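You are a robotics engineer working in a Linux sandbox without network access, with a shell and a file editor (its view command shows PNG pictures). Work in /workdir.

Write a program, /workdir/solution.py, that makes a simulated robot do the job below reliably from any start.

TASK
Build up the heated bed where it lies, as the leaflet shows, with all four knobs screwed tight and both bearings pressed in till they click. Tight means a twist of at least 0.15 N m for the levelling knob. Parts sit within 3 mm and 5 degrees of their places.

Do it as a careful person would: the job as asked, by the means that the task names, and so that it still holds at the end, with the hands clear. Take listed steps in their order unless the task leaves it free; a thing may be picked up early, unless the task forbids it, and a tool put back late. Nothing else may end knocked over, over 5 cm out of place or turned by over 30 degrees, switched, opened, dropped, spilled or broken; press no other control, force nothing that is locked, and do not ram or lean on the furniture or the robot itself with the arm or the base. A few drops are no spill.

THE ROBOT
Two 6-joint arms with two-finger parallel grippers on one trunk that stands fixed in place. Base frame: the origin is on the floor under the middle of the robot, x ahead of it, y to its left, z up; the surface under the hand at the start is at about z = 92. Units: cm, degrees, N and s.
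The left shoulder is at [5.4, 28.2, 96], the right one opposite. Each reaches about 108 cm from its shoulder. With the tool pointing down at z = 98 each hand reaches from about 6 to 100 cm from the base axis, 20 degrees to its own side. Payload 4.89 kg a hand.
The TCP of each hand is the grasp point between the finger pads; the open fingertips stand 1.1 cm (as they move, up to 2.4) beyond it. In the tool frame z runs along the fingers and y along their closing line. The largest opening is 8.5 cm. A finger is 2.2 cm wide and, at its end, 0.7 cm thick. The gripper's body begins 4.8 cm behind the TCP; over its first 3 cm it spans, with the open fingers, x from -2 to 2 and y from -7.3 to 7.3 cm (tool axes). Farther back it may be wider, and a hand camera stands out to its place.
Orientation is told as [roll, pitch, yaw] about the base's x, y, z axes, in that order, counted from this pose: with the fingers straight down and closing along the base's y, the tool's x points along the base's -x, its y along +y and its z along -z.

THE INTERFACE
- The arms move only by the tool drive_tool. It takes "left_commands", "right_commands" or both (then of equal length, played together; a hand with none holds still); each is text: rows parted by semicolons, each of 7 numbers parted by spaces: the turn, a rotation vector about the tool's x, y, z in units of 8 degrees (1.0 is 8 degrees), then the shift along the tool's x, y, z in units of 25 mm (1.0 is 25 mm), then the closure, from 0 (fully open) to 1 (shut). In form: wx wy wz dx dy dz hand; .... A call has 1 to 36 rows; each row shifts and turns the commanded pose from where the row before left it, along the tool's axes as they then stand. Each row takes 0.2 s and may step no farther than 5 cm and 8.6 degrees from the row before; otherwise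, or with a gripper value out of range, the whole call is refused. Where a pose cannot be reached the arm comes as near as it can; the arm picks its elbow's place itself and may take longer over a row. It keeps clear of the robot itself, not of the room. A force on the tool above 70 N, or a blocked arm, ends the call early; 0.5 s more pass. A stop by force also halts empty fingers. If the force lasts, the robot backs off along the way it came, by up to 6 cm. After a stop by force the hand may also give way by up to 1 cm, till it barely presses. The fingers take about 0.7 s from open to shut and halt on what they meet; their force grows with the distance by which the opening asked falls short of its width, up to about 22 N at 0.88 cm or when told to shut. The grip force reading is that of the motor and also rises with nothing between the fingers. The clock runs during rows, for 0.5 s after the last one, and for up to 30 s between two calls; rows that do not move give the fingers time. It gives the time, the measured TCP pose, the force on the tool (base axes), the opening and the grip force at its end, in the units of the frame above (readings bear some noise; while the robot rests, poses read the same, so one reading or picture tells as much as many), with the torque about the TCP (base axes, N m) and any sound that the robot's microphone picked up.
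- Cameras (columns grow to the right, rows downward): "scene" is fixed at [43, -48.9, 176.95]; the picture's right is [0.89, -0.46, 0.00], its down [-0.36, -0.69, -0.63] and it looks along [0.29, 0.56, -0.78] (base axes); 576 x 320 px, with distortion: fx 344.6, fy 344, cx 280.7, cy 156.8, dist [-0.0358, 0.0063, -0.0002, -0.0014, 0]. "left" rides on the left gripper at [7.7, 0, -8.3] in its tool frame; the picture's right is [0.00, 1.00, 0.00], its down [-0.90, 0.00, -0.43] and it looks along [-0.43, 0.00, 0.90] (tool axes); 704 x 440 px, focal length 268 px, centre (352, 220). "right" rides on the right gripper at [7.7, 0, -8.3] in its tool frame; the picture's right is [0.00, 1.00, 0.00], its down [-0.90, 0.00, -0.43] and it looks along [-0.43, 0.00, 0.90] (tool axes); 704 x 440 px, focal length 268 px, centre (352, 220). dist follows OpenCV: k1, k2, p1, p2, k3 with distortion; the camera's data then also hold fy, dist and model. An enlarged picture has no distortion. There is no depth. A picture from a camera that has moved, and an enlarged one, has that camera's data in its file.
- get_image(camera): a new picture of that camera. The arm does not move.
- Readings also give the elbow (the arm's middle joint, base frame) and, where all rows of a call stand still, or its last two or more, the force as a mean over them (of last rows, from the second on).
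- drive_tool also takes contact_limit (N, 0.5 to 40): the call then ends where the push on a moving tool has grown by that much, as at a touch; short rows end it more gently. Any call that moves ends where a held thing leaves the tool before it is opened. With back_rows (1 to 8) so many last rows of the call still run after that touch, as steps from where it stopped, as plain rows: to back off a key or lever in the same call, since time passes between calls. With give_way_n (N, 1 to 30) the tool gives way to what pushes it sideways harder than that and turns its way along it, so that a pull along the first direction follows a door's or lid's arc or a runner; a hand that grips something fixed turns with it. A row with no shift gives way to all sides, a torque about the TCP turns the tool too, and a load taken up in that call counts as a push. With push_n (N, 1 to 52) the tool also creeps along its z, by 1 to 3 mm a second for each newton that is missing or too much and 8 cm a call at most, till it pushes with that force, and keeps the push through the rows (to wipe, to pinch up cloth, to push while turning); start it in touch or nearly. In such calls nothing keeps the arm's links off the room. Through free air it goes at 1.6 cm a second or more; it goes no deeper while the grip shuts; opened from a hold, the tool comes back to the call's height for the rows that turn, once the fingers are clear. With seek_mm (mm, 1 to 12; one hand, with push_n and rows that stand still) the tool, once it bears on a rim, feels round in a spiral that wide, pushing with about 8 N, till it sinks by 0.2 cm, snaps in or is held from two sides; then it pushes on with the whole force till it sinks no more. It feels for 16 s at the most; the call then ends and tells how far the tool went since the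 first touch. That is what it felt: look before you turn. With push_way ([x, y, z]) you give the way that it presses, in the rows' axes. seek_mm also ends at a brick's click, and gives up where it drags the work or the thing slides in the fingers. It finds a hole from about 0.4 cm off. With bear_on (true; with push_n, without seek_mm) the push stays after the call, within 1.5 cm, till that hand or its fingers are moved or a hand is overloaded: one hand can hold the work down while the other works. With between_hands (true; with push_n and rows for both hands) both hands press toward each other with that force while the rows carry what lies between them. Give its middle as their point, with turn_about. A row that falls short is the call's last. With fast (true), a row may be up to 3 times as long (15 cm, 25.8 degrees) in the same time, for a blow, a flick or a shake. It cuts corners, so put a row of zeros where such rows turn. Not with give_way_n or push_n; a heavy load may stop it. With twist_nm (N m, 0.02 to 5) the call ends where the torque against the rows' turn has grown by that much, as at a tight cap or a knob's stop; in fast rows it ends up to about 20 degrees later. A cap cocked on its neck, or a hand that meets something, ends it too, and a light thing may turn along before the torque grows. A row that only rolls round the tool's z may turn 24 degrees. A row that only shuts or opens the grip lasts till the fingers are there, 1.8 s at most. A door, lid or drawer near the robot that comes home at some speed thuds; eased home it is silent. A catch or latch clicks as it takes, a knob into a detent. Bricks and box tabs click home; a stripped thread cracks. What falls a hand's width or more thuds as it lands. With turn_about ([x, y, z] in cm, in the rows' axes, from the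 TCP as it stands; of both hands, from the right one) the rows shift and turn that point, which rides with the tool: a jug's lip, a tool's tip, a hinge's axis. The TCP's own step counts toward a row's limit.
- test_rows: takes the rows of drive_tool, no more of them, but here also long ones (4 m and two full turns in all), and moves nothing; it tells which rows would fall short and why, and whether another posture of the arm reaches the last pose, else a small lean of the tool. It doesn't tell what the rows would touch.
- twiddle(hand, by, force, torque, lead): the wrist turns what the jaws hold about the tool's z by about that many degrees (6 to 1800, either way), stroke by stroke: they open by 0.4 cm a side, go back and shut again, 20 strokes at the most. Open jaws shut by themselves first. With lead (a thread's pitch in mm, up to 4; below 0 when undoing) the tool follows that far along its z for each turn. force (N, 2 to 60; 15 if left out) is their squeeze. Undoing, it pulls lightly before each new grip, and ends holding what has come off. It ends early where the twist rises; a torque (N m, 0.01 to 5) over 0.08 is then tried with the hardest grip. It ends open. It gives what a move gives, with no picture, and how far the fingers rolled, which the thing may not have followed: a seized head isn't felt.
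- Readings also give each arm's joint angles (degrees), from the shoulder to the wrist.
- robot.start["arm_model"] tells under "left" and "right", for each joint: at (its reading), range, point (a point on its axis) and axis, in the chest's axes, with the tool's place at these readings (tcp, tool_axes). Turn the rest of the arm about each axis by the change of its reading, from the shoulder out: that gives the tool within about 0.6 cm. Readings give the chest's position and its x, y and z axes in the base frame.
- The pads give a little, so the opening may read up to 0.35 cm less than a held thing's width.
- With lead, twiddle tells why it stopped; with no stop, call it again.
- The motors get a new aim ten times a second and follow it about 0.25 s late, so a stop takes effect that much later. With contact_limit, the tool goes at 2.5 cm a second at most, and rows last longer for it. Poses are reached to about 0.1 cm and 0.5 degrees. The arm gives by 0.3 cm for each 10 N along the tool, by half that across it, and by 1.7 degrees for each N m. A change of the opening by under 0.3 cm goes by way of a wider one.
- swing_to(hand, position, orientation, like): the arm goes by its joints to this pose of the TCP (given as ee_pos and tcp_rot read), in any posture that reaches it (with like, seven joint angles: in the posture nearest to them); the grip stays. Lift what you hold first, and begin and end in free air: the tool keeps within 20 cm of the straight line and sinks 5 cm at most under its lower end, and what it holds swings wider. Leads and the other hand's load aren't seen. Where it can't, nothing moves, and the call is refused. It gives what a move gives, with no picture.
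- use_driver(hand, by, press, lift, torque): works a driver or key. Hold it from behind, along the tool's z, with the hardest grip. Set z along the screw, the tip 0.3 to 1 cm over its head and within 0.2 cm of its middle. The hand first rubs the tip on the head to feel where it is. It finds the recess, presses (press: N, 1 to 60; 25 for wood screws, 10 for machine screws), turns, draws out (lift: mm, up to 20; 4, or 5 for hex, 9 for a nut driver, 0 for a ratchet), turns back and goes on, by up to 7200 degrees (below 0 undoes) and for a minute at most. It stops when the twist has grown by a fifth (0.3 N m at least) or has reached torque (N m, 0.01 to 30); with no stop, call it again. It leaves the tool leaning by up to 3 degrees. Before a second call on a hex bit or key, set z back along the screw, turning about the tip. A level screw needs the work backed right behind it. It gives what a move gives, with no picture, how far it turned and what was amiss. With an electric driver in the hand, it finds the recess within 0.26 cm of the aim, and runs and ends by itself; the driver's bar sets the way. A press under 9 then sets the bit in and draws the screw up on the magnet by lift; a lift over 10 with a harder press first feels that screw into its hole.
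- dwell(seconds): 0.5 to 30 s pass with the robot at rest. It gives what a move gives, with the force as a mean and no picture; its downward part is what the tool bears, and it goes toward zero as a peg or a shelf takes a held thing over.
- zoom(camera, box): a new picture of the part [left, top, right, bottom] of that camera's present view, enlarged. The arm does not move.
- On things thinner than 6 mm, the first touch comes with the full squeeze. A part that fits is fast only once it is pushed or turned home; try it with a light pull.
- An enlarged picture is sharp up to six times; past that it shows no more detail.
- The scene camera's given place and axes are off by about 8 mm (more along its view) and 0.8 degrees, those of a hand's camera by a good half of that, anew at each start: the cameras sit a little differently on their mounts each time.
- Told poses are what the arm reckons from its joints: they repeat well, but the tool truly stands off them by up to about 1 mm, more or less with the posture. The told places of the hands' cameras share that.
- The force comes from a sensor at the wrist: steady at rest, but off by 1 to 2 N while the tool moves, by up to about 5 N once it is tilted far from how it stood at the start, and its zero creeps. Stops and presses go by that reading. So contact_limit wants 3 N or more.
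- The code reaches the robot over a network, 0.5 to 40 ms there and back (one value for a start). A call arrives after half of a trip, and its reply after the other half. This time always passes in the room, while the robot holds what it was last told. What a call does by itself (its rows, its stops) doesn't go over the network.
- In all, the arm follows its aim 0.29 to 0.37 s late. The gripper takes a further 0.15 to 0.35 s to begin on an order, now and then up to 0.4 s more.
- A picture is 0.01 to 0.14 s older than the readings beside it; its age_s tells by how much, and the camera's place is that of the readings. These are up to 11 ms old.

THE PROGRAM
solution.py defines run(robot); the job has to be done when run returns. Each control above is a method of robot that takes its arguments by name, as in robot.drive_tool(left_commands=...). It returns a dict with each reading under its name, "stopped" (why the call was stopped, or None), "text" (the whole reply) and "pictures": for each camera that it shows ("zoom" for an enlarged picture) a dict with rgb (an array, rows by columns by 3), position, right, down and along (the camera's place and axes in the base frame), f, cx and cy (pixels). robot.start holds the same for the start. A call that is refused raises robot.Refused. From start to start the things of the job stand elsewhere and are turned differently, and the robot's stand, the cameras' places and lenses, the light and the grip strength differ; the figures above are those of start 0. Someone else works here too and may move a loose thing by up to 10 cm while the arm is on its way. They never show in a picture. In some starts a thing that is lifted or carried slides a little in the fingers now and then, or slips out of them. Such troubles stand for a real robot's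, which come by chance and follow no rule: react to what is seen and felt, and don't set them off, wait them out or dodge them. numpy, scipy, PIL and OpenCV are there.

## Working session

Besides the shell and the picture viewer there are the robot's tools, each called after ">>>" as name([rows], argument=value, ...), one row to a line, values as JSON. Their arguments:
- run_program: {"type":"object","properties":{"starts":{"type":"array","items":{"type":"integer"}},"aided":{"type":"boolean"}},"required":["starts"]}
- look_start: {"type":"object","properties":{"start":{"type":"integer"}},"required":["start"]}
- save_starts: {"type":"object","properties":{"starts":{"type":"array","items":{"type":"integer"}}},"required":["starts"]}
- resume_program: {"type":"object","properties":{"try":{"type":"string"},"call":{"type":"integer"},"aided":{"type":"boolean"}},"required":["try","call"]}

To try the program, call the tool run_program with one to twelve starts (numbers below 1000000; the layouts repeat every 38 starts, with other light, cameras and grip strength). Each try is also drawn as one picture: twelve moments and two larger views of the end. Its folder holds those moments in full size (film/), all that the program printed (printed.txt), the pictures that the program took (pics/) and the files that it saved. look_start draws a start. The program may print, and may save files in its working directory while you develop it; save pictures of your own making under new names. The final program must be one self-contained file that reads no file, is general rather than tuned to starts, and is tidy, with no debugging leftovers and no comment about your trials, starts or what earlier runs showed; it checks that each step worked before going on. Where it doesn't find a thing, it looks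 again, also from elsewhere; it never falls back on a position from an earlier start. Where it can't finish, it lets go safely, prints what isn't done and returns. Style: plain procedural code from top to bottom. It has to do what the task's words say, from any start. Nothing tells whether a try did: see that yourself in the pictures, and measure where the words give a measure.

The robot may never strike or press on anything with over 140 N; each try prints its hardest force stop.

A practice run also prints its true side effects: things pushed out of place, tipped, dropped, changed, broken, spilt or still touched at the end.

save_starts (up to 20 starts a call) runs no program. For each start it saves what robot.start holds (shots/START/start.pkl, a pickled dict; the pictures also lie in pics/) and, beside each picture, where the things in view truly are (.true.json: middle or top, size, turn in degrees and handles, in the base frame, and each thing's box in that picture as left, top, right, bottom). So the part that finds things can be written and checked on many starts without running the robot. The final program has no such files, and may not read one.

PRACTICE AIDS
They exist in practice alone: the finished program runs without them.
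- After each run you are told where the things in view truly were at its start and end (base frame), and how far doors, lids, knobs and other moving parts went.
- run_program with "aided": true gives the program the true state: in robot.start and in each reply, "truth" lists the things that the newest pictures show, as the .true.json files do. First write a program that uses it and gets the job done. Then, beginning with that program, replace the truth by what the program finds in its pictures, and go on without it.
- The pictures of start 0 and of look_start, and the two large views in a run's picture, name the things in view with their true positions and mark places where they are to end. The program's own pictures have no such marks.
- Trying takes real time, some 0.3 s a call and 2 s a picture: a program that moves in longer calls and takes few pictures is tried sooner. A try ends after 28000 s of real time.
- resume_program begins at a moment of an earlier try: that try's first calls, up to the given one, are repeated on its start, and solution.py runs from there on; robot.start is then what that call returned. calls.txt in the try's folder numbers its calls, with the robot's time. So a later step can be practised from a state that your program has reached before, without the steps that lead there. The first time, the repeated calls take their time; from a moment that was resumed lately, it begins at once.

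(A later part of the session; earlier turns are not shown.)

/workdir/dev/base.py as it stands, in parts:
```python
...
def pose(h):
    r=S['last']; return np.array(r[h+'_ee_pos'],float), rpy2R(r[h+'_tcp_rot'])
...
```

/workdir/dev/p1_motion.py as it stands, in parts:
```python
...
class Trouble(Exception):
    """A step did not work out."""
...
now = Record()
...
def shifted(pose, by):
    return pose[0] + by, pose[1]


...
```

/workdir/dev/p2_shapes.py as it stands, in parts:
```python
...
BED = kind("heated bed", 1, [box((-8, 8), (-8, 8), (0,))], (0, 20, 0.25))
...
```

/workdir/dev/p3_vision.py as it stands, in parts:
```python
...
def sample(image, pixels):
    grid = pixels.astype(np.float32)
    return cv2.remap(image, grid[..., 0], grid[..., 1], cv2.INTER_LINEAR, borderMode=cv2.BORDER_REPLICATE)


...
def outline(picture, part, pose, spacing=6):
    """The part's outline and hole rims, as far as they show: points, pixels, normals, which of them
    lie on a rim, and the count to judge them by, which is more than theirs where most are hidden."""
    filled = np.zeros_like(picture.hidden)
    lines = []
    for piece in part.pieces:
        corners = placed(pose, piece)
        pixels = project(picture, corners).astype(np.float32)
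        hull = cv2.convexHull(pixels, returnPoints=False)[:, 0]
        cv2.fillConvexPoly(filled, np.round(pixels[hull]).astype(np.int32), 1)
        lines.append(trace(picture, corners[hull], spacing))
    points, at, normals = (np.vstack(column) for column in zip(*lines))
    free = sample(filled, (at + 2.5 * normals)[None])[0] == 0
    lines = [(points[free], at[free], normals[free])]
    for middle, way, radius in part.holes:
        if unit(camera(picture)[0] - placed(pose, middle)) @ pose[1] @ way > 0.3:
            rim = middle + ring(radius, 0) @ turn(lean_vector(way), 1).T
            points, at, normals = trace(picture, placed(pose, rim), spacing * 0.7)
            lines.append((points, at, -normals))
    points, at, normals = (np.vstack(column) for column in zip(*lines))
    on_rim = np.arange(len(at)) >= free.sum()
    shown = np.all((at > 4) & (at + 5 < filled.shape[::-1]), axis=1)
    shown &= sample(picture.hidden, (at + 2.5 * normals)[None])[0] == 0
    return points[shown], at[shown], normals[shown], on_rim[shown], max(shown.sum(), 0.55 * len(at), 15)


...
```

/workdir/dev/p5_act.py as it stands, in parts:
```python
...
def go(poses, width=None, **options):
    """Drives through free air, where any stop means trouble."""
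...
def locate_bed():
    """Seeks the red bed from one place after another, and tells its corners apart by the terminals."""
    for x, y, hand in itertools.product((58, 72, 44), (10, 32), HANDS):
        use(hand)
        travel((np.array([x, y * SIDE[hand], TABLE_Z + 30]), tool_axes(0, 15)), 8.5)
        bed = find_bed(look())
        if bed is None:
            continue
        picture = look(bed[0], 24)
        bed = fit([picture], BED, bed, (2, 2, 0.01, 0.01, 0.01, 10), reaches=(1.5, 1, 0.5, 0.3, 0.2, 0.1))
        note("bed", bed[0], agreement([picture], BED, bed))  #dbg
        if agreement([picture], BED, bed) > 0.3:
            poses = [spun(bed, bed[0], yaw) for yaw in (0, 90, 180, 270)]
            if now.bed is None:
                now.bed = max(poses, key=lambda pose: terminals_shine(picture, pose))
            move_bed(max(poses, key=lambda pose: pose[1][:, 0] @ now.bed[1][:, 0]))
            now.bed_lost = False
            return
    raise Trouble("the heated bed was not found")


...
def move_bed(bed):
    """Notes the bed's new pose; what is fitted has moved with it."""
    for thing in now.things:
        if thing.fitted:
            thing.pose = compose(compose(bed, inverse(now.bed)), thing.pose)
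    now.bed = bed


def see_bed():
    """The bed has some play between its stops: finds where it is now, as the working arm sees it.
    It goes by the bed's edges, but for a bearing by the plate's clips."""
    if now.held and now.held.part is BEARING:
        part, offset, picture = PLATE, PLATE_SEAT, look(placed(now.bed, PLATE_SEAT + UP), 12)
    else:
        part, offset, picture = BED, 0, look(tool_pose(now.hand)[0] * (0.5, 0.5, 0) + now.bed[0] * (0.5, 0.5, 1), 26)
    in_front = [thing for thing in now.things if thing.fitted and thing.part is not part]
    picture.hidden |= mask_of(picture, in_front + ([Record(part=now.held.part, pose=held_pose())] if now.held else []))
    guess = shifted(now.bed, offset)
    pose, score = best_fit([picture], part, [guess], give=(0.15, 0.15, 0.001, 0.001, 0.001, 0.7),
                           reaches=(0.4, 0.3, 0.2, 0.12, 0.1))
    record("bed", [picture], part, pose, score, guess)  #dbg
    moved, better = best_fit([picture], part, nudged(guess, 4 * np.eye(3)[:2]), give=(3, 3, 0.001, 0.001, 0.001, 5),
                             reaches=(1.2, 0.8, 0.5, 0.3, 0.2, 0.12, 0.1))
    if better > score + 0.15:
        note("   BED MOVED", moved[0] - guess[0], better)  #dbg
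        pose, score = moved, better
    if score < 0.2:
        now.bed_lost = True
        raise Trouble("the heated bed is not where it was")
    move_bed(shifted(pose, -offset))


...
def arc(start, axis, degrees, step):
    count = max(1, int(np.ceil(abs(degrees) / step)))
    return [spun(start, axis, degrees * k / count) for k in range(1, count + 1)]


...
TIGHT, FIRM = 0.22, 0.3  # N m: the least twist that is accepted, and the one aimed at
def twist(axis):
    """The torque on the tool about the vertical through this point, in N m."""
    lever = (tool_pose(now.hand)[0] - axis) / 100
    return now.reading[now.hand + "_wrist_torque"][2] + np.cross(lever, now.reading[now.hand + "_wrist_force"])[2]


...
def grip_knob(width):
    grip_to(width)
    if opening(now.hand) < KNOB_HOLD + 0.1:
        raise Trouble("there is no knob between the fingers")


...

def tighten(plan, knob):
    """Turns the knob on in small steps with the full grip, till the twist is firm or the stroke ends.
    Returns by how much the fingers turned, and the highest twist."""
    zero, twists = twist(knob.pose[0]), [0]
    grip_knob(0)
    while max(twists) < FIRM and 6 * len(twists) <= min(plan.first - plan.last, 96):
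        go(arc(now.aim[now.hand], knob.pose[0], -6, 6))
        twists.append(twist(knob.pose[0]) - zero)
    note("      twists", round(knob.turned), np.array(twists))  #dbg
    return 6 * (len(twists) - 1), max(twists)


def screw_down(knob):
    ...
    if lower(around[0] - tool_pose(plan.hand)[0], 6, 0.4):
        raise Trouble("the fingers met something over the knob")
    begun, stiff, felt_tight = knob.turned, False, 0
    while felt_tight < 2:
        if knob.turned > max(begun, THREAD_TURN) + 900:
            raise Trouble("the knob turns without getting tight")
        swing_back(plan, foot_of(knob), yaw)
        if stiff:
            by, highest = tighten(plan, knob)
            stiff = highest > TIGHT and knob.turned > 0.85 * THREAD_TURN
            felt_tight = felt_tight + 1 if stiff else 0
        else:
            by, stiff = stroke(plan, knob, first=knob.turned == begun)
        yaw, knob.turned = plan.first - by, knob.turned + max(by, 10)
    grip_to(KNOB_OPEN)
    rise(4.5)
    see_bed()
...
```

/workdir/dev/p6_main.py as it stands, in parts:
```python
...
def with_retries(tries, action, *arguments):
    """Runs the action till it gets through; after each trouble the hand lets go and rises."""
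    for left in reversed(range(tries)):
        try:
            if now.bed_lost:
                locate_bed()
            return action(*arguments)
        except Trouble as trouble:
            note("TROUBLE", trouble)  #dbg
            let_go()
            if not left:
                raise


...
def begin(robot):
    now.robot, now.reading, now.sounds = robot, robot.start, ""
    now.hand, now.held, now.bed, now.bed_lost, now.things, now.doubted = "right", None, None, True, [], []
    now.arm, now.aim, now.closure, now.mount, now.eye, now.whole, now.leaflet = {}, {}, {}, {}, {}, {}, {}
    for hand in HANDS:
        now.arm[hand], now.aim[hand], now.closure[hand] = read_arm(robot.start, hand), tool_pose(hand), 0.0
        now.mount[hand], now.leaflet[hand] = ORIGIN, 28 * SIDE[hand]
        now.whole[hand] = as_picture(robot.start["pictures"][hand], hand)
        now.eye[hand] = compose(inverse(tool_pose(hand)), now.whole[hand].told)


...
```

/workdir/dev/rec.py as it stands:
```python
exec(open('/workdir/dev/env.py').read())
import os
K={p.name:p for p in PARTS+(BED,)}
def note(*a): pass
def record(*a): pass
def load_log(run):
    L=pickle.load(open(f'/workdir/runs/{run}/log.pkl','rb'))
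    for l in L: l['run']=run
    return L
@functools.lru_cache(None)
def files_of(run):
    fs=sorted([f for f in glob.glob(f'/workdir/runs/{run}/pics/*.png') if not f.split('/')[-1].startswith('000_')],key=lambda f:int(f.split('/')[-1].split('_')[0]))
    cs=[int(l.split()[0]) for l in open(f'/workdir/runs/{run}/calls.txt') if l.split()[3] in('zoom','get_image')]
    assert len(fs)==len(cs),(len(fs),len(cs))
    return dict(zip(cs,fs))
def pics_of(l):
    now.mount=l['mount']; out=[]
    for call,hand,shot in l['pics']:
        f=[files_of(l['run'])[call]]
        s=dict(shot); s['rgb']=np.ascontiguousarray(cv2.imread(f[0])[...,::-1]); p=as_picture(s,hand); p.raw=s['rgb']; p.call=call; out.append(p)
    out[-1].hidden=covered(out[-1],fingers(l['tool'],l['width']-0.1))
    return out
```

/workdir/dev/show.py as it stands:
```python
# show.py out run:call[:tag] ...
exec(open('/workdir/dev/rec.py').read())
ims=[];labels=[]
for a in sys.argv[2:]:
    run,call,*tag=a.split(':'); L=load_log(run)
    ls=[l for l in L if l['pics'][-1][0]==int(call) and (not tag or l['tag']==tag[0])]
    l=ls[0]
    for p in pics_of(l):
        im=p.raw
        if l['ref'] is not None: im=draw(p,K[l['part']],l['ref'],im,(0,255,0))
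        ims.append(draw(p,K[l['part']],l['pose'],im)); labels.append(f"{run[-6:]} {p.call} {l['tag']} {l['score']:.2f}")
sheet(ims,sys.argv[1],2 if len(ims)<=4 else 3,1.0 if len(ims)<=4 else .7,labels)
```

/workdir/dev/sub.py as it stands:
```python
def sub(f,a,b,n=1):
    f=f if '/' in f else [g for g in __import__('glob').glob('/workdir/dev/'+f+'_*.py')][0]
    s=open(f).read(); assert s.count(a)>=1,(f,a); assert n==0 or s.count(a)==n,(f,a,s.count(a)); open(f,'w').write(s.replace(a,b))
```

>>> run_program(starts=[6,8,10,16,18,19,20,25,26,27,29,31], aided=true)

```text
start 6: the program ran to its end; ended at 1039 s after 640 calls; force stops 0; side effects: none; picture: runs/015_start6/film.png
truly, at the start (base frame, cm): cable bracket middle [65.5, -15.5, 93.7], turned -109.0 degrees; short spacer middle [80.3, -23.4, 93.6], turned 175.0 degrees; long spacer middle [91.4, -22.6, 93.8], turned 160.0 degrees; long spacer middle [84.3, -14.1, 93.8], turned 18.0 degrees; long spacer middle [76.0, -21.2, 93.8], turned -179.0 degrees; carriage plate middle [82.3, 19.0, 93.9], turned -86.0 degrees; levelling knob middle [77.1, -27.9, 93.6], turned 46.0 degrees; levelling knob middle [89.1, -34.6, 93.6], turned -114.0 degrees; levelling knob middle [68.1, -23.8, 93.6], turned -12.0 degrees; levelling knob middle [74.4, -39.1, 92.7], turned -77.0 degrees; linear bearing middle [77.2, 31.0, 93.6], turned -90.0 degrees; linear bearing middle [84.2, 31.0, 93.6], turned -90.0 degrees; heated bed middle [79.3, 0.0, 94.5], turned -90.0 degrees; bed kit board middle [79.3, 0.0, 92.6], turned -90.0 degrees
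truly, at the end (base frame, cm): cable bracket middle [86.1, 5.2, 94.0], turned -91.0 degrees; short spacer middle [85.0, 5.2, 94.3], turned 167.0 degrees; long spacer middle [84.6, -5.7, 94.1], turned 163.0 degrees; long spacer middle [73.7, -5.5, 94.1], turned 20.0 degrees; long spacer middle [73.9, 5.5, 94.1], turned -157.0 degrees; carriage plate middle [79.4, -0.1, 96.0], turned -92.0 degrees; levelling knob middle [73.9, 5.5, 96.0], turned 39.0 degrees; levelling knob middle [84.7, -5.8, 96.0], turned -120.0 degrees; levelling knob middle [73.7, -5.5, 96.0], turned -49.0 degrees; levelling knob middle [84.9, 5.2, 96.0], turned -39.0 degrees; linear bearing middle [76.3, 0.0, 96.1], turned -91.0 degrees; linear bearing middle [82.5, -0.2, 96.1], turned -91.0 degrees
The bed is built up: four knobs tight, both bearings clicked in.
sim 1039 real 2166 calls 640

start 8: the program ran to its end; ended at 1434 s after 930 calls; force stops 0; side effects: none; picture: runs/015_start8/film.png
truly, at the start (base frame, cm): cable bracket middle [65.4, 7.6, 92.8], turned 19.0 degrees; short spacer middle [71.0, 0.2, 93.6], turned 73.0 degrees; long spacer middle [67.7, -15.7, 92.9], turned -52.0 degrees; long spacer middle [74.5, 16.8, 93.8], turned 82.0 degrees; long spacer middle [96.4, -17.3, 93.8], turned -94.0 degrees; carriage plate middle [70.0, 25.8, 93.9], turned -179.0 degrees; levelling knob middle [66.3, -4.5, 92.7], turned -9.0 degrees; levelling knob middle [80.0, -33.1, 93.6], turned -180.0 degrees; levelling knob middle [92.9, -34.0, 93.6], turned -69.0 degrees; levelling knob middle [71.1, -26.6, 93.6], turned 107.0 degrees; linear bearing middle [82.2, 31.0, 93.6], turned -90.0 degrees; linear bearing middle [89.2, 31.0, 93.6], turned -90.0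 degrees
truly, at the end (base frame, cm): cable bracket middle [91.1, 5.3, 94.0], turned -92.0 degrees; short spacer middle [90.0, 5.3, 94.3], turned 97.0 degrees; long spacer middle [78.7, -5.5, 94.1], turned -46.0 degrees; long spacer middle [79.0, 5.6, 94.1], turned 79.0 degrees; long spacer middle [89.8, -5.7, 94.1], turned -92.0 degrees; carriage plate middle [84.4, -0.2, 96.0], turned -92.0 degrees; levelling knob middle [78.7, -5.4, 96.0], turned -47.0 degrees; levelling knob middle [89.7, -5.8, 96.0], turned -174.0 degrees; levelling knob middle [90.0, 5.2, 96.0], turned -61.0 degrees; levelling knob middle [79.0, 5.5, 96.0], turned 99.0 degrees; linear bearing middle [81.3, -0.1, 96.1], turned -92.0 degrees; linear bearing middle [87.5, -0.3, 96.1], turned -92.0 degrees
The bed is built up: four knobs tight, both bearings clicked in.
sim 1434 real 3255 calls 930

start 10: the program ran to its end; ended at 1096 s after 683 calls; force stops 0; side effects: none; picture: runs/015_start10/film.png
truly, at the start (base frame, cm): cable bracket middle [72.8, -10.0, 93.7], turned 81.0 degrees; short spacer middle [64.4, -30.4, 92.7], turned -56.0 degrees; long spacer middle [66.9, 17.3, 92.9], turned -1.0 degrees; long spacer middle [73.6, 16.9, 93.8], turned -42.0 degrees; long spacer middle [91.4, -22.7, 93.8], turned -65.0 degrees; carriage plate middle [70.1, 34.0, 93.9], turned -31.0 degrees; levelling knob middle [84.6, -32.5, 92.7], turned -131.0 degrees; levelling knob middle [68.9, -4.3, 93.2], turned 62.0 degrees; levelling knob middle [88.0, -13.6, 93.6], turned -26.0 degrees; levelling knob middle [71.6, -19.9, 93.6], turned 17.0 degrees; linear bearing middle [82.2, 36.0, 93.6], turned -90.0 degrees; linear bearing middle [89.2, 36.0, 93.6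], turned -90.0 degrees; heated bed middle [84.3, 5.0, 94.5], turned -90.0 degrees; bed kit board middle [84.3, 5.0, 92.6], turned -90.0 degrees
truly, at the end (base frame, cm): cable bracket middle [91.1, 10.3, 94.0], turned -90.0 degrees; short spacer middle [89.9, 10.3, 94.3], turned -10.0 degrees; long spacer middle [78.5, -0.4, 94.1], turned -19.0 degrees; long spacer middle [78.9, 10.6, 94.1], turned -46.0 degrees; long spacer middle [89.5, -0.6, 94.1], turned -41.0 degrees; carriage plate middle [84.2, 5.0, 96.0], turned -91.0 degrees; levelling knob middle [89.6, -0.7, 96.5], turned 159.0 degrees; levelling knob middle [78.6, -0.4, 96.0], turned 34.0 degrees; levelling knob middle [78.9, 10.6, 96.0], turned -41.0 degrees; levelling knob middle [89.9, 10.3, 96.0], turned -44.0 degrees; linear bearing middle [82.1, 36.0, 93.7], turned -90.0 degrees; linear bearing middle [89.1, 36.0, 93.7], turned -90.0 degrees
  1070 c669 TROUBLE the heated bed is not where it was
  1080 c675 TROUBLE the heated bed is not where it was
  1089 c681 TROUBLE the heated bed is not where it was
Stopped: the heated bed is not where it was. Not fitted: levelling knob, linear bearing, linear bearing.
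sim 1096 real 2189 calls 683

start 16: the program ran to its end; ended at 1026 s after 608 calls; force stops 0; side effects: none; picture: runs/015_start16/film.png
truly, at the start (base frame, cm): cable bracket middle [61.3, 24.7, 92.8], turned 132.0 degrees; short spacer middle [73.3, -20.5, 93.6], turned 19.0 degrees; long spacer middle [77.7, -34.8, 93.8], turned -107.0 degrees; long spacer middle [60.4, 16.4, 92.9], turned 133.0 degrees; long spacer middle [63.5, -37.6, 92.9], turned 114.0 degrees; carriage plate middle [75.7, 19.8, 93.9], turned -80.0 degrees; levelling knob middle [70.2, -31.1, 93.6], turned 154.0 degrees; levelling knob middle [67.4, -12.0, 93.6], turned 39.0 degrees; levelling knob middle [82.1, -17.2, 93.6], turned 93.0 degrees; levelling knob middle [102.9, -27.5, 92.7], turned -90.0 degrees; linear bearing middle [77.2, 31.0, 93.6], turned -90.0 degrees; linear bearing middle [84.2, 31.0, 93.6], turned -90.0 degrees; heated bed middle [79.3, 0.0, 94.5], turned -90.0 degrees; bed kit board middle [79.3, 0.0, 92.6], turned -90.0 degrees
truly, at the end (base frame, cm): cable bracket middle [86.0, 5.3, 94.0], turned -92.0 degrees; short spacer middle [84.9, 5.3, 94.3], turned 43.0 degrees; long spacer middle [73.6, -5.5, 94.1], turned -83.0 degrees; long spacer middle [73.8, 5.6, 94.1], turned 132.0 degrees; long spacer middle [84.6, -5.7, 94.1], turned 130.0 degrees; carriage plate middle [79.2, 0.0, 96.0], turned -91.0 degrees; levelling knob middle [84.6, -5.6, 96.0], turned 148.0 degrees; levelling knob middle [73.6, -5.4, 96.0], turned -8.0 degrees; levelling knob middle [73.9, 5.6, 96.0], turned 82.0 degrees; levelling knob middle [84.9, 5.3, 96.0], turned -127.0 degrees; linear bearing middle [76.2, 0.0, 96.1], turned -91.0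 degrees; linear bearing middle [82.3, -0.1, 96.1], turned -91.0 degrees
The bed is built up: four knobs tight, both bearings clicked in.
sim 1026 real 2074 calls 608

start 18: the program ran to its end; ended at 1110 s after 653 calls; force stops 0; side effects: none; picture: runs/015_start18/film.png
truly, at the start (base frame, cm): cable bracket middle [47.8, 17.0, 92.8], turned -33.0 degrees; short spacer middle [77.8, -29.8, 93.6], turned -76.0 degrees; long spacer middle [74.5, -11.2, 93.8], turned 173.0 degrees; long spacer middle [55.5, -6.7, 93.8], turned 85.0 degrees; long spacer middle [80.4, 5.0, 93.8], turned 31.0 degrees; carriage plate middle [72.3, 19.0, 93.9], turned -86.0 degrees; levelling knob middle [58.5, 12.7, 93.6], turned 110.0 degrees; levelling knob middle [53.9, -2.1, 93.1], turned -156.0 degrees; levelling knob middle [73.5, -22.3, 93.6], turned -169.0 degrees; levelling knob middle [72.4, -29.7, 93.6], turned 74.0 degrees; linear bearing middle [67.2, 31.0, 93.6], turned -90.0 degrees; linear bearing middle [74.2, 31.0, 93.6], turned -90.0 degrees; heated bed middle [69.3, 0.0, 94.5], turned -90.0 degrees; bed kit board middle [69.3, 0.0, 92.6], turned -90.0 degrees
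truly, at the end (base frame, cm): cable bracket middle [76.1, 5.3, 94.0], turned -91.0 degrees; short spacer middle [74.9, 5.4, 94.3], turned -77.0 degrees; long spacer middle [63.9, 5.6, 94.1], turned -177.0 degrees; long spacer middle [74.6, -5.6, 94.1], turned 81.0 degrees; long spacer middle [63.6, -5.4, 94.1], turned 12.0 degrees; carriage plate middle [69.3, 0.0, 96.0], turned -92.0 degrees; levelling knob middle [63.6, -5.4, 96.0], turned 47.0 degrees; levelling knob middle [74.6, -5.7, 96.0], turned -151.0 degrees; levelling knob middle [63.9, 5.6, 96.0], turned -175.0 degrees; levelling knob middle [74.9, 5.3, 96.0], turned 73.0 degrees; linear bearing middle [72.4, -0.1, 96.1], turned -91.0 degrees; linear bearing middle [66.2, 0.1, 96.1], turned -92.0 degrees
The bed is built up: four knobs tight, both bearings clicked in.
sim 1110 real 2206 calls 653

start 19: the program ran to its end; ended at 1027 s after 629 calls; force stops 0; side effects: none; picture: runs/015_start19/film.png
truly, at the start (base frame, cm): cable bracket middle [65.6, 17.9, 93.7], turned -52.0 degrees; short spacer middle [60.3, -22.1, 93.6], turned -171.0 degrees; long spacer middle [84.0, -19.3, 93.8], turned -14.0 degrees; long spacer middle [85.5, -13.2, 93.8], turned -136.0 degrees; long spacer middle [61.4, 2.9, 93.8], turned 30.0 degrees; carriage plate middle [77.3, 14.0, 93.9], turned -86.0 degrees; levelling knob middle [55.9, -2.2, 92.7], turned -49.0 degrees; levelling knob middle [94.8, -31.0, 92.7], turned -21.0 degrees; levelling knob middle [84.5, -28.9, 93.6], turned 103.0 degrees; levelling knob middle [87.8, -38.9, 93.6], turned -17.0 degrees; linear bearing middle [72.2, 26.0, 93.6], turned -90.0 degrees; linear bearing middle [79.2, 26.0, 93.6], turned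 -90.0 degrees; heated bed middle [74.3, -5.0, 94.5], turned -90.0 degrees; bed kit board middle [74.3, -5.0, 92.6], turned -90.0 degrees
truly, at the end (base frame, cm): cable bracket middle [81.1, 0.3, 94.0], turned -91.0 degrees; short spacer middle [79.9, 0.3, 94.3], turned -148.0 degrees; long spacer middle [79.6, -10.7, 94.1], turned -2.0 degrees; long spacer middle [68.6, -10.4, 94.1], turned -124.0 degrees; long spacer middle [68.9, 0.6, 94.1], turned 22.0 degrees; carriage plate middle [74.3, -5.1, 96.0], turned -92.0 degrees; levelling knob middle [68.9, 0.6, 96.0], turned -71.0 degrees; levelling knob middle [79.9, 0.3, 96.0], turned -126.0 degrees; levelling knob middle [68.7, -10.4, 96.0], turned 79.0 degrees; levelling knob middle [79.7, -10.7, 96.0], turned -31.0 degrees; linear bearing middle [71.2, -5.0, 96.1], turned -92.0 degrees; linear bearing middle [77.4, -5.2, 96.1], turned -91.0 degrees
The bed is built up: four knobs tight, both bearings clicked in.
sim 1027 real 2056 calls 629

start 20: the program ran to its end; ended at 1024 s after 642 calls; force stops 0; side effects: none; picture: runs/015_start20/film.png
truly, at the start (base frame, cm): cable bracket middle [62.1, 14.6, 93.7], turned 57.0 degrees; short spacer middle [76.1, -5.5, 93.6], turned 20.0 degrees; long spacer middle [87.3, -17.3, 93.8], turned -110.0 degrees; long spacer middle [94.9, -25.2, 92.9], turned -177.0 degrees; long spacer middle [61.4, -9.8, 93.8], turned 101.0 degrees; carriage plate middle [77.3, 24.0, 93.9], turned -86.0 degrees; levelling knob middle [60.1, 0.1, 93.6], turned 40.0 degrees; levelling knob middle [77.2, -15.8, 93.6], turned 6.0 degrees; levelling knob middle [59.1, 6.3, 93.3], turned -73.0 degrees; levelling knob middle [56.6, -7.4, 92.7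], turned 156.0 degrees; linear bearing middle [72.2, 36.0, 93.6], turned -90.0 degrees; linear bearing middle [79.2, 36.0, 93.6], turned -90.0 degrees; heated bed middle [74.3, 5.0, 94.5], turned -90.0 degrees; bed kit board middle [74.3, 5.0, 92.6], turned -90.0 degrees
truly, at the end (base frame, cm): cable bracket middle [81.1, 10.3, 94.0], turned -91.0 degrees; short spacer middle [79.9, 10.4, 94.3], turned 30.0 degrees; long spacer middle [68.6, -0.4, 94.1], turned -93.0 degrees; long spacer middle [79.6, -0.6, 94.1], turned -159.0 degrees; long spacer middle [68.9, 10.5, 94.1], turned 119.0 degrees; carriage plate middle [74.3, 4.9, 96.0], turned -92.0 degrees; levelling knob middle [79.6, -0.6, 96.0], turned 5.0 degrees; levelling knob middle [68.9, 10.6, 96.0], turned -3.0 degrees; levelling knob middle [68.6, -0.4, 96.0], turned -137.0 degrees; levelling knob middle [79.9, 10.4, 96.0], turned 156.0 degrees; linear bearing middle [77.4, 4.9, 96.1], turned -91.0 degrees; linear bearing middle [71.2, 5.0, 96.1], turned -92.0 degrees
The bed is built up: four knobs tight, both bearings clicked in.
sim 1024 real 2109 calls 642

start 25: the program ran to its end; ended at 1065 s after 679 calls; force stops 0; side effects: none; picture: runs/015_start25/film.png
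truly, at the start (base frame, cm): cable bracket middle [62.0, 13.5, 92.8], turned -26.0 degrees; short spacer middle [67.7, -16.0, 93.6], turned -117.0 degrees; long spacer middle [62.3, 4.5, 92.9], turned -93.0 degrees; long spacer middle [68.6, -28.9, 92.9], turned -126.0 degrees; long spacer middle [65.9, -21.2, 93.8], turned -93.0 degrees; carriage plate middle [65.3, 39.2, 93.9], turned 122.0 degrees; levelling knob middle [63.4, -28.1, 92.7], turned 134.0 degrees; levelling knob middle [75.5, -7.8, 93.6], turned -135.0 degrees; levelling knob middle [72.8, -16.3, 93.6], turned -65.0 degrees; levelling knob middle [92.3, -20.7, 93.6], turned 123.0 degrees; linear bearing middle [77.2, 41.0, 93.6], turned -90.0 degrees; linear bearing middle [84.2, 41.0, 93.6], turned -90.0 degrees; heated bed middle [79.3, 10.0, 94.5], turned -90.0 degrees; bed kit board middle [79.3, 10.0, 92.6], turned -90.0 degrees
truly, at the end (base frame, cm): cable bracket middle [86.1, 15.3, 94.0], turned -91.0 degrees; short spacer middle [84.9, 15.3, 94.3], turned -81.0 degrees; long spacer middle [73.7, 4.6, 94.1], turned -96.0 degrees; long spacer middle [84.6, 4.3, 94.1], turned -95.0 degrees; long spacer middle [73.9, 15.5, 94.1], turned -71.0 degrees; carriage plate middle [79.4, 9.9, 96.0], turned 88.0 degrees; levelling knob middle [84.7, 4.3, 96.0], turned 137.0 degrees; levelling knob middle [73.7, 4.6, 96.0], turned 178.0 degrees; levelling knob middle [85.0, 15.3, 96.0], turned -107.0 degrees; levelling knob middle [74.0, 15.6, 96.0], turned 135.0 degrees; linear bearing middle [82.5, 9.9, 96.1], turned -92.0 degrees; linear bearing middle [76.3, 10.0, 96.1], turned -91.0 degrees
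The bed is built up: four knobs tight, both bearings clicked in.
sim 1065 real 2175 calls 679

start 26: the program ran to its end; ended at 1035 s after 635 calls; force stops 0; side effects: none; picture: runs/015_start26/film.png
truly, at the start (base frame, cm): cable bracket middle [71.9, 38.8, 92.8], turned -61.0 degrees; short spacer middle [68.8, -6.5, 93.6], turned -152.0 degrees; long spacer middle [85.0, -19.0, 93.8], turned 61.0 degrees; long spacer middle [101.5, -25.0, 92.9], turned -48.0 degrees; long spacer middle [62.8, -8.5, 92.9], turned -99.0 degrees; carriage plate middle [72.0, 17.6, 93.9], turned -98.0 degrees; levelling knob middle [80.8, -18.6, 93.6], turned 83.0 degrees; levelling knob middle [66.0, -21.7, 93.6], turned 79.0 degrees; levelling knob middle [65.9, 1.7, 93.6], turned -10.0 degrees; levelling knob middle [86.9, -42.6, 92.9], turned 112.0 degrees; linear bearing middle [77.2, 31.0, 93.6], turned -90.0 degrees; linear bearing middle [84.2, 31.0, 93.6], turned -90.0 degrees; heated bed middle [79.3, 0.0, 94.5], turned -90.0 degrees; bed kit board middle [79.3, 0.0, 92.6], turned -90.0 degrees
truly, at the end (base frame, cm): cable bracket middle [86.1, 5.4, 94.0], turned -92.0 degrees; short spacer middle [84.9, 5.4, 94.3], turned -115.0 degrees; long spacer middle [73.9, 5.6, 94.1], turned 82.0 degrees; long spacer middle [84.6, -5.6, 94.1], turned -81.0 degrees; long spacer middle [73.7, -5.3, 94.1], turned -98.0 degrees; carriage plate middle [79.3, 0.1, 96.0], turned -92.0 degrees; levelling knob middle [73.9, 5.7, 96.0], turned 69.0 degrees; levelling knob middle [84.7, -5.6, 96.0], turned 48.0 degrees; levelling knob middle [73.7, -5.3, 96.0], turned -59.0 degrees; levelling knob middle [84.9, 5.4, 96.0], turned 142.0 degrees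; linear bearing middle [82.4, 0.0, 96.1], turned -91.0 degrees; linear bearing middle [76.2, 0.2, 96.1], turned -91.0 degrees
   103 c71 TROUBLE the short spacer has moved
The bed is built up: four knobs tight, both bearings clicked in.
sim 1035 real 2076 calls 635

start 27: the program ran to its end; ended at 1031 s after 617 calls; force stops 0; side effects: none; picture: runs/015_start27/film.png
truly, at the start (base frame, cm): cable bracket middle [75.2, -12.9, 93.7], turned 15.0 degrees; short spacer middle [77.3, -37.4, 92.7], turned 18.0 degrees; long spacer middle [69.1, -36.6, 92.8], turned 174.0 degrees; long spacer middle [79.6, -14.4, 93.8], turned -34.0 degrees; long spacer middle [66.0, -24.0, 93.8], turned -75.0 degrees; carriage plate middle [77.3, 19.0, 93.9], turned -86.0 degrees; levelling knob middle [62.6, -11.9, 93.6], turned 119.0 degrees; levelling knob middle [77.2, -28.7, 93.6], turned -167.0 degrees; levelling knob middle [60.2, 1.0, 93.6], turned 25.0 degrees; levelling knob middle [82.5, -34.7, 93.6], turned 88.0 degrees; linear bearing middle [72.2, 31.0, 93.6], turned -90.0 degrees; linear bearing middle [79.2, 31.0, 93.6], turned -90.0 degrees; heated bed middle [74.3, 0.0, 94.5], turned -90.0 degrees; bed kit board middle [74.3, 0.0, 92.6], turned -90.0 degrees
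truly, at the end (base frame, cm): cable bracket middle [81.0, 5.3, 94.0], turned -91.0 degrees; short spacer middle [79.9, 5.4, 94.3], turned 95.0 degrees; long spacer middle [68.7, -5.4, 94.1], turned 131.0 degrees; long spacer middle [79.6, -5.6, 94.1], turned -39.0 degrees; long spacer middle [68.9, 5.6, 94.1], turned -47.0 degrees; carriage plate middle [74.3, 0.0, 96.0], turned -92.0 degrees; levelling knob middle [79.7, -5.6, 96.0], turned 96.0 degrees; levelling knob middle [68.9, 5.6, 96.0], turned -156.0 degrees; levelling knob middle [68.7, -5.4, 96.0], turned -31.0 degrees; levelling knob middle [79.9, 5.4, 96.0], turned 85.0 degrees; linear bearing middle [77.4, -0.1, 96.1], turned -92.0 degrees; linear bearing middle [71.2, 0.1, 96.1], turned -91.0 degrees
The bed is built up: four knobs tight, both bearings clicked in.
sim 1031 real 2098 calls 617

start 29: the program ran to its end; ended at 1081 s after 663 calls; force stops 0; side effects: none; picture: runs/015_start29/film.png
truly, at the start (base frame, cm): cable bracket middle [71.0, 41.9, 93.7], turned -98.0 degrees; short spacer middle [67.3, -7.2, 93.6], turned 45.0 degrees; long spacer middle [62.7, 9.7, 92.9], turned -7.0 degrees; long spacer middle [68.4, -16.8, 93.8], turned 61.0 degrees; long spacer middle [61.5, -4.4, 92.9], turned 133.0 degrees; carriage plate middle [80.4, 27.5, 93.9], turned 178.0 degrees; levelling knob middle [64.2, 15.1, 93.3], turned -113.0 degrees; levelling knob middle [90.3, -5.0, 93.6], turned 30.0 degrees; levelling knob middle [72.0, -10.0, 93.6], turned -16.0 degrees; levelling knob middle [92.9, -18.3, 93.6], turned -144.0 degrees; linear bearing middle [77.2, 41.0, 93.6], turned -90.0 degrees; linear bearing middle [84.2, 41.0, 93.6], turned -90.0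 degrees; heated bed middle [79.3, 10.0, 94.5], turned -90.0 degrees; bed kit board middle [79.3, 10.0, 92.6], turned -90.0 degrees
truly, at the end (base frame, cm): cable bracket middle [86.2, 15.5, 94.0], turned -90.0 degrees; short spacer middle [84.9, 15.5, 94.3], turned 61.0 degrees; long spacer middle [73.7, 4.7, 94.1], turned -11.0 degrees; long spacer middle [84.7, 4.6, 94.1], turned 85.0 degrees; long spacer middle [74.0, 15.8, 94.1], turned 142.0 degrees; carriage plate middle [79.3, 10.1, 96.0], turned 89.0 degrees; levelling knob middle [84.9, 15.5, 96.0], turned 148.0 degrees; levelling knob middle [73.9, 15.7, 96.0], turned 23.0 degrees; levelling knob middle [73.7, 4.7, 96.0], turned -54.0 degrees; levelling knob middle [84.7, 4.5, 96.0], turned -140.0 degrees; linear bearing middle [82.4, 10.0, 96.1], turned -91.0 degrees; linear bearing middle [76.2, 10.2, 96.1], turned -91.0 degrees
The bed is built up: four knobs tight, both bearings clicked in.
sim 1081 real 2296 calls 663

start 31: the program ran to its end; ended at 1046 s after 654 calls; force stops 0; side effects: none; picture: runs/015_start31/film.png
truly, at the start (base frame, cm): cable bracket middle [61.2, -1.5, 92.8], turned -153.0 degrees; short spacer middle [82.8, -38.8, 92.7], turned 170.0 degrees; long spacer middle [91.8, -16.5, 93.8], turned -139.0 degrees; long spacer middle [59.8, 13.1, 92.9], turned 100.0 degrees; long spacer middle [62.8, -7.9, 92.9], turned -65.0 degrees; carriage plate middle [65.9, 25.9, 93.9], turned 11.0 degrees; levelling knob middle [78.6, -11.4, 93.6], turned 21.0 degrees; levelling knob middle [68.7, -39.9, 92.7], turned 79.0 degrees; levelling knob middle [87.7, -35.9, 93.1], turned -14.0 degrees; levelling knob middle [86.4, -22.5, 93.6],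 turned 101.0 degrees; linear bearing middle [77.2, 31.0, 93.6], turned -90.0 degrees; linear bearing middle [84.2, 31.0, 93.6], turned -90.0 degrees
truly, at the end (base frame, cm): cable bracket middle [86.1, 5.2, 94.0], turned -91.0 degrees; short spacer middle [84.9, 5.2, 94.3], turned -172.0 degrees; long spacer middle [84.6, -5.7, 94.1], turned -125.0 degrees; long spacer middle [73.9, 5.6, 94.1], turned 97.0 degrees; long spacer middle [73.6, -5.5, 94.1], turned -67.0 degrees; carriage plate middle [79.3, -0.1, 96.0], turned 89.0 degrees; levelling knob middle [73.6, -5.4, 96.0], turned -17.0 degrees; levelling knob middle [84.9, 5.3, 96.0], turned 101.0 degrees; levelling knob middle [84.6, -5.7, 96.0], turned 72.0 degrees; levelling knob middle [73.9, 5.6, 96.0], turned 89.0 degrees; linear bearing middle [76.2, 0.0, 96.1], turned -91.0 degrees; linear bearing middle [82.4, -0.2, 96.1], turned -91.0 degrees
The bed is built up: four knobs tight, both bearings clicked in.
sim 1046 real 2091 calls 654
```

```bash
cd /workdir; tail -22 runs/015_start10/log.txt | cut -c1-170; python dev/show.py pics/a.png 015_start10:669 015_start10:681;  grep -h " bed " runs/015_*/log.txt | grep -v "c4 " | awk '{print $6}' | sort -n | head -12 | tr '\n' ' '; grep -h "BED MOVED" runs/015_*/log.txt; grep -h pressed runs/015_*/log.txt | cut -c13-70
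```

```text
  1022 c642    bed heated b 0.90 d [-0.02 -0.06 -0.  ] [ 0.    0.   -0.11]
  1022 c643    seated levellin 0.75 true [-0.08  0.09 -0.02] 0 d [ 0.01  0.02 -0.02] [ 0.13  0.45 -0.05]
  1022 c643 DONE levelling knob
  1034 c648    examine levellin 0.91 true [-0.09  0.03  0.06] 0 at [ 84.51 -32.47  92.76] lean 1.92
  1034 c648 plan levelling knob direct right 2.78 tilt 20 20
  1038 c650    over levellin 0.89 true [-0.06  0.06 -0.  ] 0 d [0.03 0.03 0.  ] [ 0. -0. -0.]
  1044 c655    took levelling knob right w 3.23 off [-0.01 -0.    0.09]
  1050 c658    held levellin 0.90 true [ 0.04  0.06 -0.02] 1 SHIFT [ 0.06 -0.   -0.05] d [ 0.    0.01 -0.01] [-0.    0.43  0.  ]
  1050 c659    bed heated b 0.89 d [-0.04  0.02  0.  ] [ 0.    0.   -0.33]
  1054 c662    lowered -0.03 [-0.9, 0.2, 0.5]
  1060 c666    seated levellin 0.86 true [ 0.01  0.07 -0.07] 0 d [-0.    0.   -0.07] [-0.06  0.3  -0.21]
  1060 c666    strokes {'hand': 'left', 'tilt': 30, 'first': np.float64(-3.037340694457125), 'last': np.float64(-87.03734069445713)}
  1070 c669    bed heated b 0.12 d [-0.06 -0.02 -0.  ] [-0.    0.    0.19]
  1070 c669 TROUBLE the heated bed is not where it was
  1076 c673 bed [84.21  5.   93.2 ] 0.73
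  1076 c673    strokes {'hand': 'left', 'tilt': 30, 'first': np.float64(-3.003094217936468), 'last': np.float64(-87.00309421793646)}
  1080 c675    bed heated b 0.15 d [-0.08 -0.02 -0.  ] [0.   0.   0.08]
  1080 c675 TROUBLE the heated bed is not where it was
  1085 c679 bed [84.21  4.99 93.2 ] 0.75
  1085 c679    strokes {'hand': 'left', 'tilt': 30, 'first': np.float64(-3.0134286749227606), 'last': np.float64(-87.01342867492276)}
  1089 c681    bed heated b 0.12 d [-0.1   0.05 -0.  ] [0.   0.   0.12]
  1089 c681 TROUBLE the heated bed is not where it was
bed bed bed true true true true true true true true true    pressed 0.09 snap [-0.9, -0.1, 8.4]
   pressed 0.07 snap [-4.4, 2.4, 6.8]
   pressed 0.01 snap [-2.1, 0.2, 6.4]
   pressed 0.08 snap [-1.5, 1.2, 8.0]
   pressed 0.09 snap [-0.8, -0.6, 5.8]
   pressed 0.00 snap [0.0, -0.9, 5.1]
   pressed 0.05 snap [2.3, 2.5, 6.0]
   pressed 0.06 snap [-0.3, 2.1, 4.6]
   pressed 0.04 snap [0.5, 0.1, 4.9]
   pressed 0.10 snap [-0.8, 0.5, 5.6]
   pressed 0.10 snap [-0.7, 0.5, 7.7]
   pressed 0.03 snap [1.7, -2.1, 4.4]
   pressed 0.08 snap [-1.0, 0.7, 7.7]
   pressed 0.12 snap [-1.5, 0.7, 7.9]
   pressed 0.08 snap [0.8, 0.4, 7.4]
   pressed 0.03 snap [-3.0, -0.7, 5.9]
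   pressed 0.05 snap [-0.4, 0.6, 7.9]
   pressed 0.04 snap [-1.6, 0.0, 5.1]
   pressed 0.02 snap [-0.9, 1.3, 7.1]
   pressed -0.00 snap [0.0, -0.4, 5.4]
   pressed 0.08 snap [-0.4, 1.1, 4.5]
   pressed 0.02 snap [4.1, -0.4, 4.1]
```

View /workdir/pics/a.png

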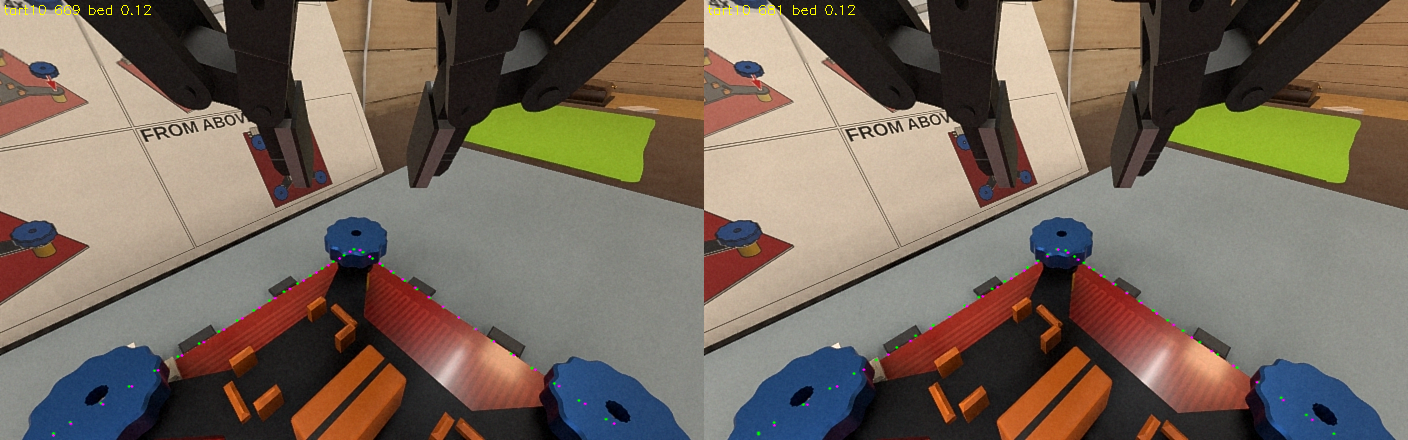

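```bash
cd /workdir; python - <<'E'
exec(open('dev/sub.py').read())
sub('p3','''    shown = np.all((at > 4) & (at + 5 < filled.shape[::-1]), axis=1)
    shown &= sample(picture.hidden, (at + 2.5 * normals)[None])[0] == 0
    return points[shown], at[shown], normals[shown], on_rim[shown], max(shown.sum(), 0.55 * len(at), 15)
''','''    in_frame = np.all((at > 4) & (at + 5 < filled.shape[::-1]), axis=1)
    shown = in_frame & (sample(picture.hidden, (at + 2.5 * normals)[None])[0] == 0)
    expected = 0.55 * (in_frame.sum() if part is BED else len(at))
    return points[shown], at[shown], normals[shown], on_rim[shown], max(shown.sum(), expected, 15)
''')
E
python dev/t_bed.py 015_start10 015_start8 014_start2 | tail -7; grep -h " bed heated" runs/015_*/log.txt | awk '{print $6}' | sort -n | head -12 | tr '\n' ' '; grep -E "strokes|twists|DONE" runs/015_start8/log.txt | cut -c1-150 | tail -32;  grep -h -E "twists" runs/015_*/log.txt | awk '{print $4}' | sort -n | tr '\n' ' '
```

```text
014_start2 939 carriage plate 0.61 -> 0.86 [ 0.02 -0.04  0.  ] 0.02
014_start2 961 carriage plate 0.49 -> 0.88 [ 0.19 -0.05  0.  ] 0.11
[[ 0.124  0.264  0.853  0.932  0.953]
 [ 0.478  0.687  0.875  0.947  0.955]
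 [-0.019 -0.006  0.     0.001  0.003]
 [-0.002 -0.001  0.     0.004  0.01 ]
 [-0.027 -0.016  0.     0.021  0.267]]
0.12 0.12 0.15 0.36 0.38 0.43 0.47 0.51 0.57 0.58 0.60 0.61     91 c65 DONE cable bracket
   126 c87 DONE short spacer
   157 c108 DONE long spacer
   214 c132 DONE long spacer
   246 c154 DONE long spacer
   305 c178 DONE carriage plate
   342 c200    strokes {'hand': 'right', 'tilt': 0, 'first': np.float64(182.7040136274853), 'last': np.float64(-147.2959863725147)}
   466 c271       twists 2145 [0.   0.16 0.03 0.18 0.22 0.28 0.34]
   475 c278       twists 2181 [0.   0.32]
   479 c282 DONE levelling knob
   519 c305    strokes {'hand': 'left', 'tilt': 0, 'first': np.float64(147.43051717453696), 'last': np.float64(-182.56948282546304)}
   642 c371       twists 2117 [0.   0.08 0.19 0.24 0.3  0.35]
   651 c378       twists 2147 [0.   0.46]
   654 c382 DONE levelling knob
   693 c404    strokes {'hand': 'right', 'tilt': 20, 'first': np.float64(89.43361328715893), 'last': np.float64(17.433613287158934)}
   979 c610       twists 2135 [0.   0.29 0.35]
   989 c618       twists 2147 [0.   0.24 0.48]
   994 c622 DONE levelling knob
  1031 c643    strokes {'hand': 'right', 'tilt': 30, 'first': np.float64(83.35460733584684), 'last': np.float64(-0.6453926641531602)}
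  1082 c683       twists 168 [0.   0.04 0.02 0.02 0.   0.07 0.02 0.07 0.07 0.06 0.12 0.12 0.11 0.13 0.1 ]
  1112 c708       twists 336 [ 0.    0.06 -0.    0.    0.03  0.07  0.05  0.01  0.08  0.08  0.07  0.09  0.12  0.16  0.14]
  1153 c741       twists 588 [0.   0.06 0.06 0.1  0.04 0.01 0.1  0.06 0.1  0.07 0.1  0.12 0.13 0.15 0.12]
  1186 c768       twists 756 [ 0.    0.01  0.01 -0.01 -0.01 -0.02 -0.01  0.03  0.04  0.01  0.    0.04  0.04  0.05  0.07]
  1345 c876       twists 2013 [ 0.   -0.    0.08  0.12  0.13  0.26  0.27  0.3   0.36]
  1352 c882       twists 2061 [0.   0.03 0.37]
  1356 c886 DONE levelling knob
  1396 c909 DONE linear bearing
  1429 c929 DONE linear bearing
168 336 588 756 2013 2061 2104 2108 2108 2108 2111 2115 2115 2117 2118 2118 2118 2120 2121 2122 2122 2123 2124 2125 2126 2127 2128 2128 2128 2128 2129 2129 2129 2130 2130 2132 2132 2133 2135 2136 2139 2139 2140 2142 2143 2144 2144 2145 2145 2145 2145 2146 2147 2147 2147 2147 2147 2148 2148 2150 2150 2151 2152 2152 2152 2153 2153 2153 2155 2157 2158 2160 2164 2164 2167 2168 2169 2169 2170 2171 2171 2172 2172 2174 2176 2178 2181 2183 2184 2190 2193 2196 2212 2235 2246 2260 2268 2302 
```

```bash
cd /workdir; grep -h -E "twists" runs/015_*/log.txt | sed 's/.*\[//; s/\]//' | awk '{print $NF}' | sort -n | tail -14 | tr '\n' ' '; grep -h HEARD runs/01[45]*/log.txt | awk '{print $4}' | sort | uniq -c
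python - <<'E'
exec(open('dev/sub.py').read())
sub('p5','''def tighten(plan, knob):
    """Turns the knob on in small steps with the full grip, till the twist is firm or the stroke ends.
    Returns by how much the fingers turned, and the highest twist."""
    zero, twists = twist(knob.pose[0]), [0]
    grip_knob(0)
    while max(twists) < FIRM and 6 * len(twists) <= min(plan.first - plan.last, 96):
        go(arc(now.aim[now.hand], knob.pose[0], -6, 6))
        twists.append(twist(knob.pose[0]) - zero)
    note("      twists", round(knob.turned), np.array(twists))  #dbg
    return 6 * (len(twists) - 1), max(twists)
''','''def tighten(plan, knob, step, goal):
    """Turns the knob on in small steps with the full grip, till the twist reaches the goal or the stroke ends.
    Returns by how much the fingers turned, and the highest twist."""
    zero, twists = twist(knob.pose[0]), [0]
    grip_knob(0)
    while max(twists) < goal and step * len(twists) <= min(plan.first - plan.last, 16 * step):
        go(arc(now.aim[now.hand], knob.pose[0], -step, step))
        twists.append(twist(knob.pose[0]) - zero)
    note("      twists", round(knob.turned), np.array(twists))  #dbg
    return step * (len(twists) - 1), max(twists)
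''')
sub('p5','by, highest = tighten(plan, knob)','by, highest = tighten(plan, knob, 3, TIGHT) if felt_tight else tighten(plan, knob, 5, FIRM)')
sub('p5','''    if score < 0.2:
        now.bed_lost = True
        raise Trouble("the heated bed is not where it was")
    move_bed(shifted(pose, -offset))
''','''    if score > 0.2:
        move_bed(shifted(pose, -offset))
    elif now.reading["t"] > now.bed_found + 20:
        now.bed_found = None
        raise Trouble("the heated bed is not where it was")
''')
sub('p5','now.bed_lost = False','now.bed_found = now.reading["t"]')
sub('p6','if now.bed_lost:','if now.bed_found is None:')
sub('p6','''now.hand, now.held, now.bed, now.bed_lost, now.things, now.doubted = "right", None, None, True, [], []''','''now.hand, now.held, now.bed, now.bed_found, now.things, now.doubted = "right", None, None, None, [], []''')
E
grep -n "bed_lost" dev/*.py; grep -h -E "sought|wiggled" runs/01[45]*/log.txt | grep -v stop | wc -l; grep -h -E " lowered" runs/01[45]*/log.txt | wc -l; grep -h -E " sought| wiggled" runs/01[45]*/log.txt | cut -c12-70
```

```text
0.38 0.39 0.39 0.4 0.41 0.42 0.42 0.42 0.42 0.43 0.44 0.45 0.46 0.48      45 snap
27
240
    sought 0.03 [ 0.21  0.2  -2.9 ]
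    sought -0.01 [ 0.05  0.1  -2.44]
    sought 0.05 [-0.04  0.   -2.89]
    sought 0.03 [ 0.05  0.09 -2.86]
    sought 0.02 [-0.05 -0.26 -2.84]
    sought -0.04 [ 0.22  0.18 -2.44]
    sought 0.00 [ 0.07 -0.06 -2.85]
    sought 0.01 [-0.27 -0.04 -1.09]
    sought -0.05 [-0.15 -0.13 -0.23]
    sought 0.03 [ 0.22  0.1  -2.84]
   sought -0.04 [ 0.16  0.19 -2.47]
    sought -0.04 [ 0.11  0.02 -0.39]
    sought -0.08 [-0.2   0.17 -0.25]
   sought 0.01 [ 0.19  0.26 -2.43]
    sought -0.04 [-0.02  0.09 -2.46]
    sought 0.01 [-0.01  0.16 -2.82]
    sought 0.10 [-0.05  0.14 -1.14]
   sought -0.01 [-0.29  0.11 -2.87]
    sought 0.02 [ 0.13  0.18 -2.87]
    sought 0.02 [ 0.04  0.1  -2.88]
    sought 0.01 [ 0.26  0.17 -2.83]
    sought -0.09 [-0.07  0.23 -0.29]
    sought -0.00 [ 0.06  0.22 -2.86]
    sought -0.01 [-0.05  0.18 -2.9 ]
   sought -0.03 [-0.06 -0.21 -2.48]
    sought -0.03 [ 0.04 -0.15 -2.87]
    sought 0.01 [-0.19 -0.14 -1.16]
```

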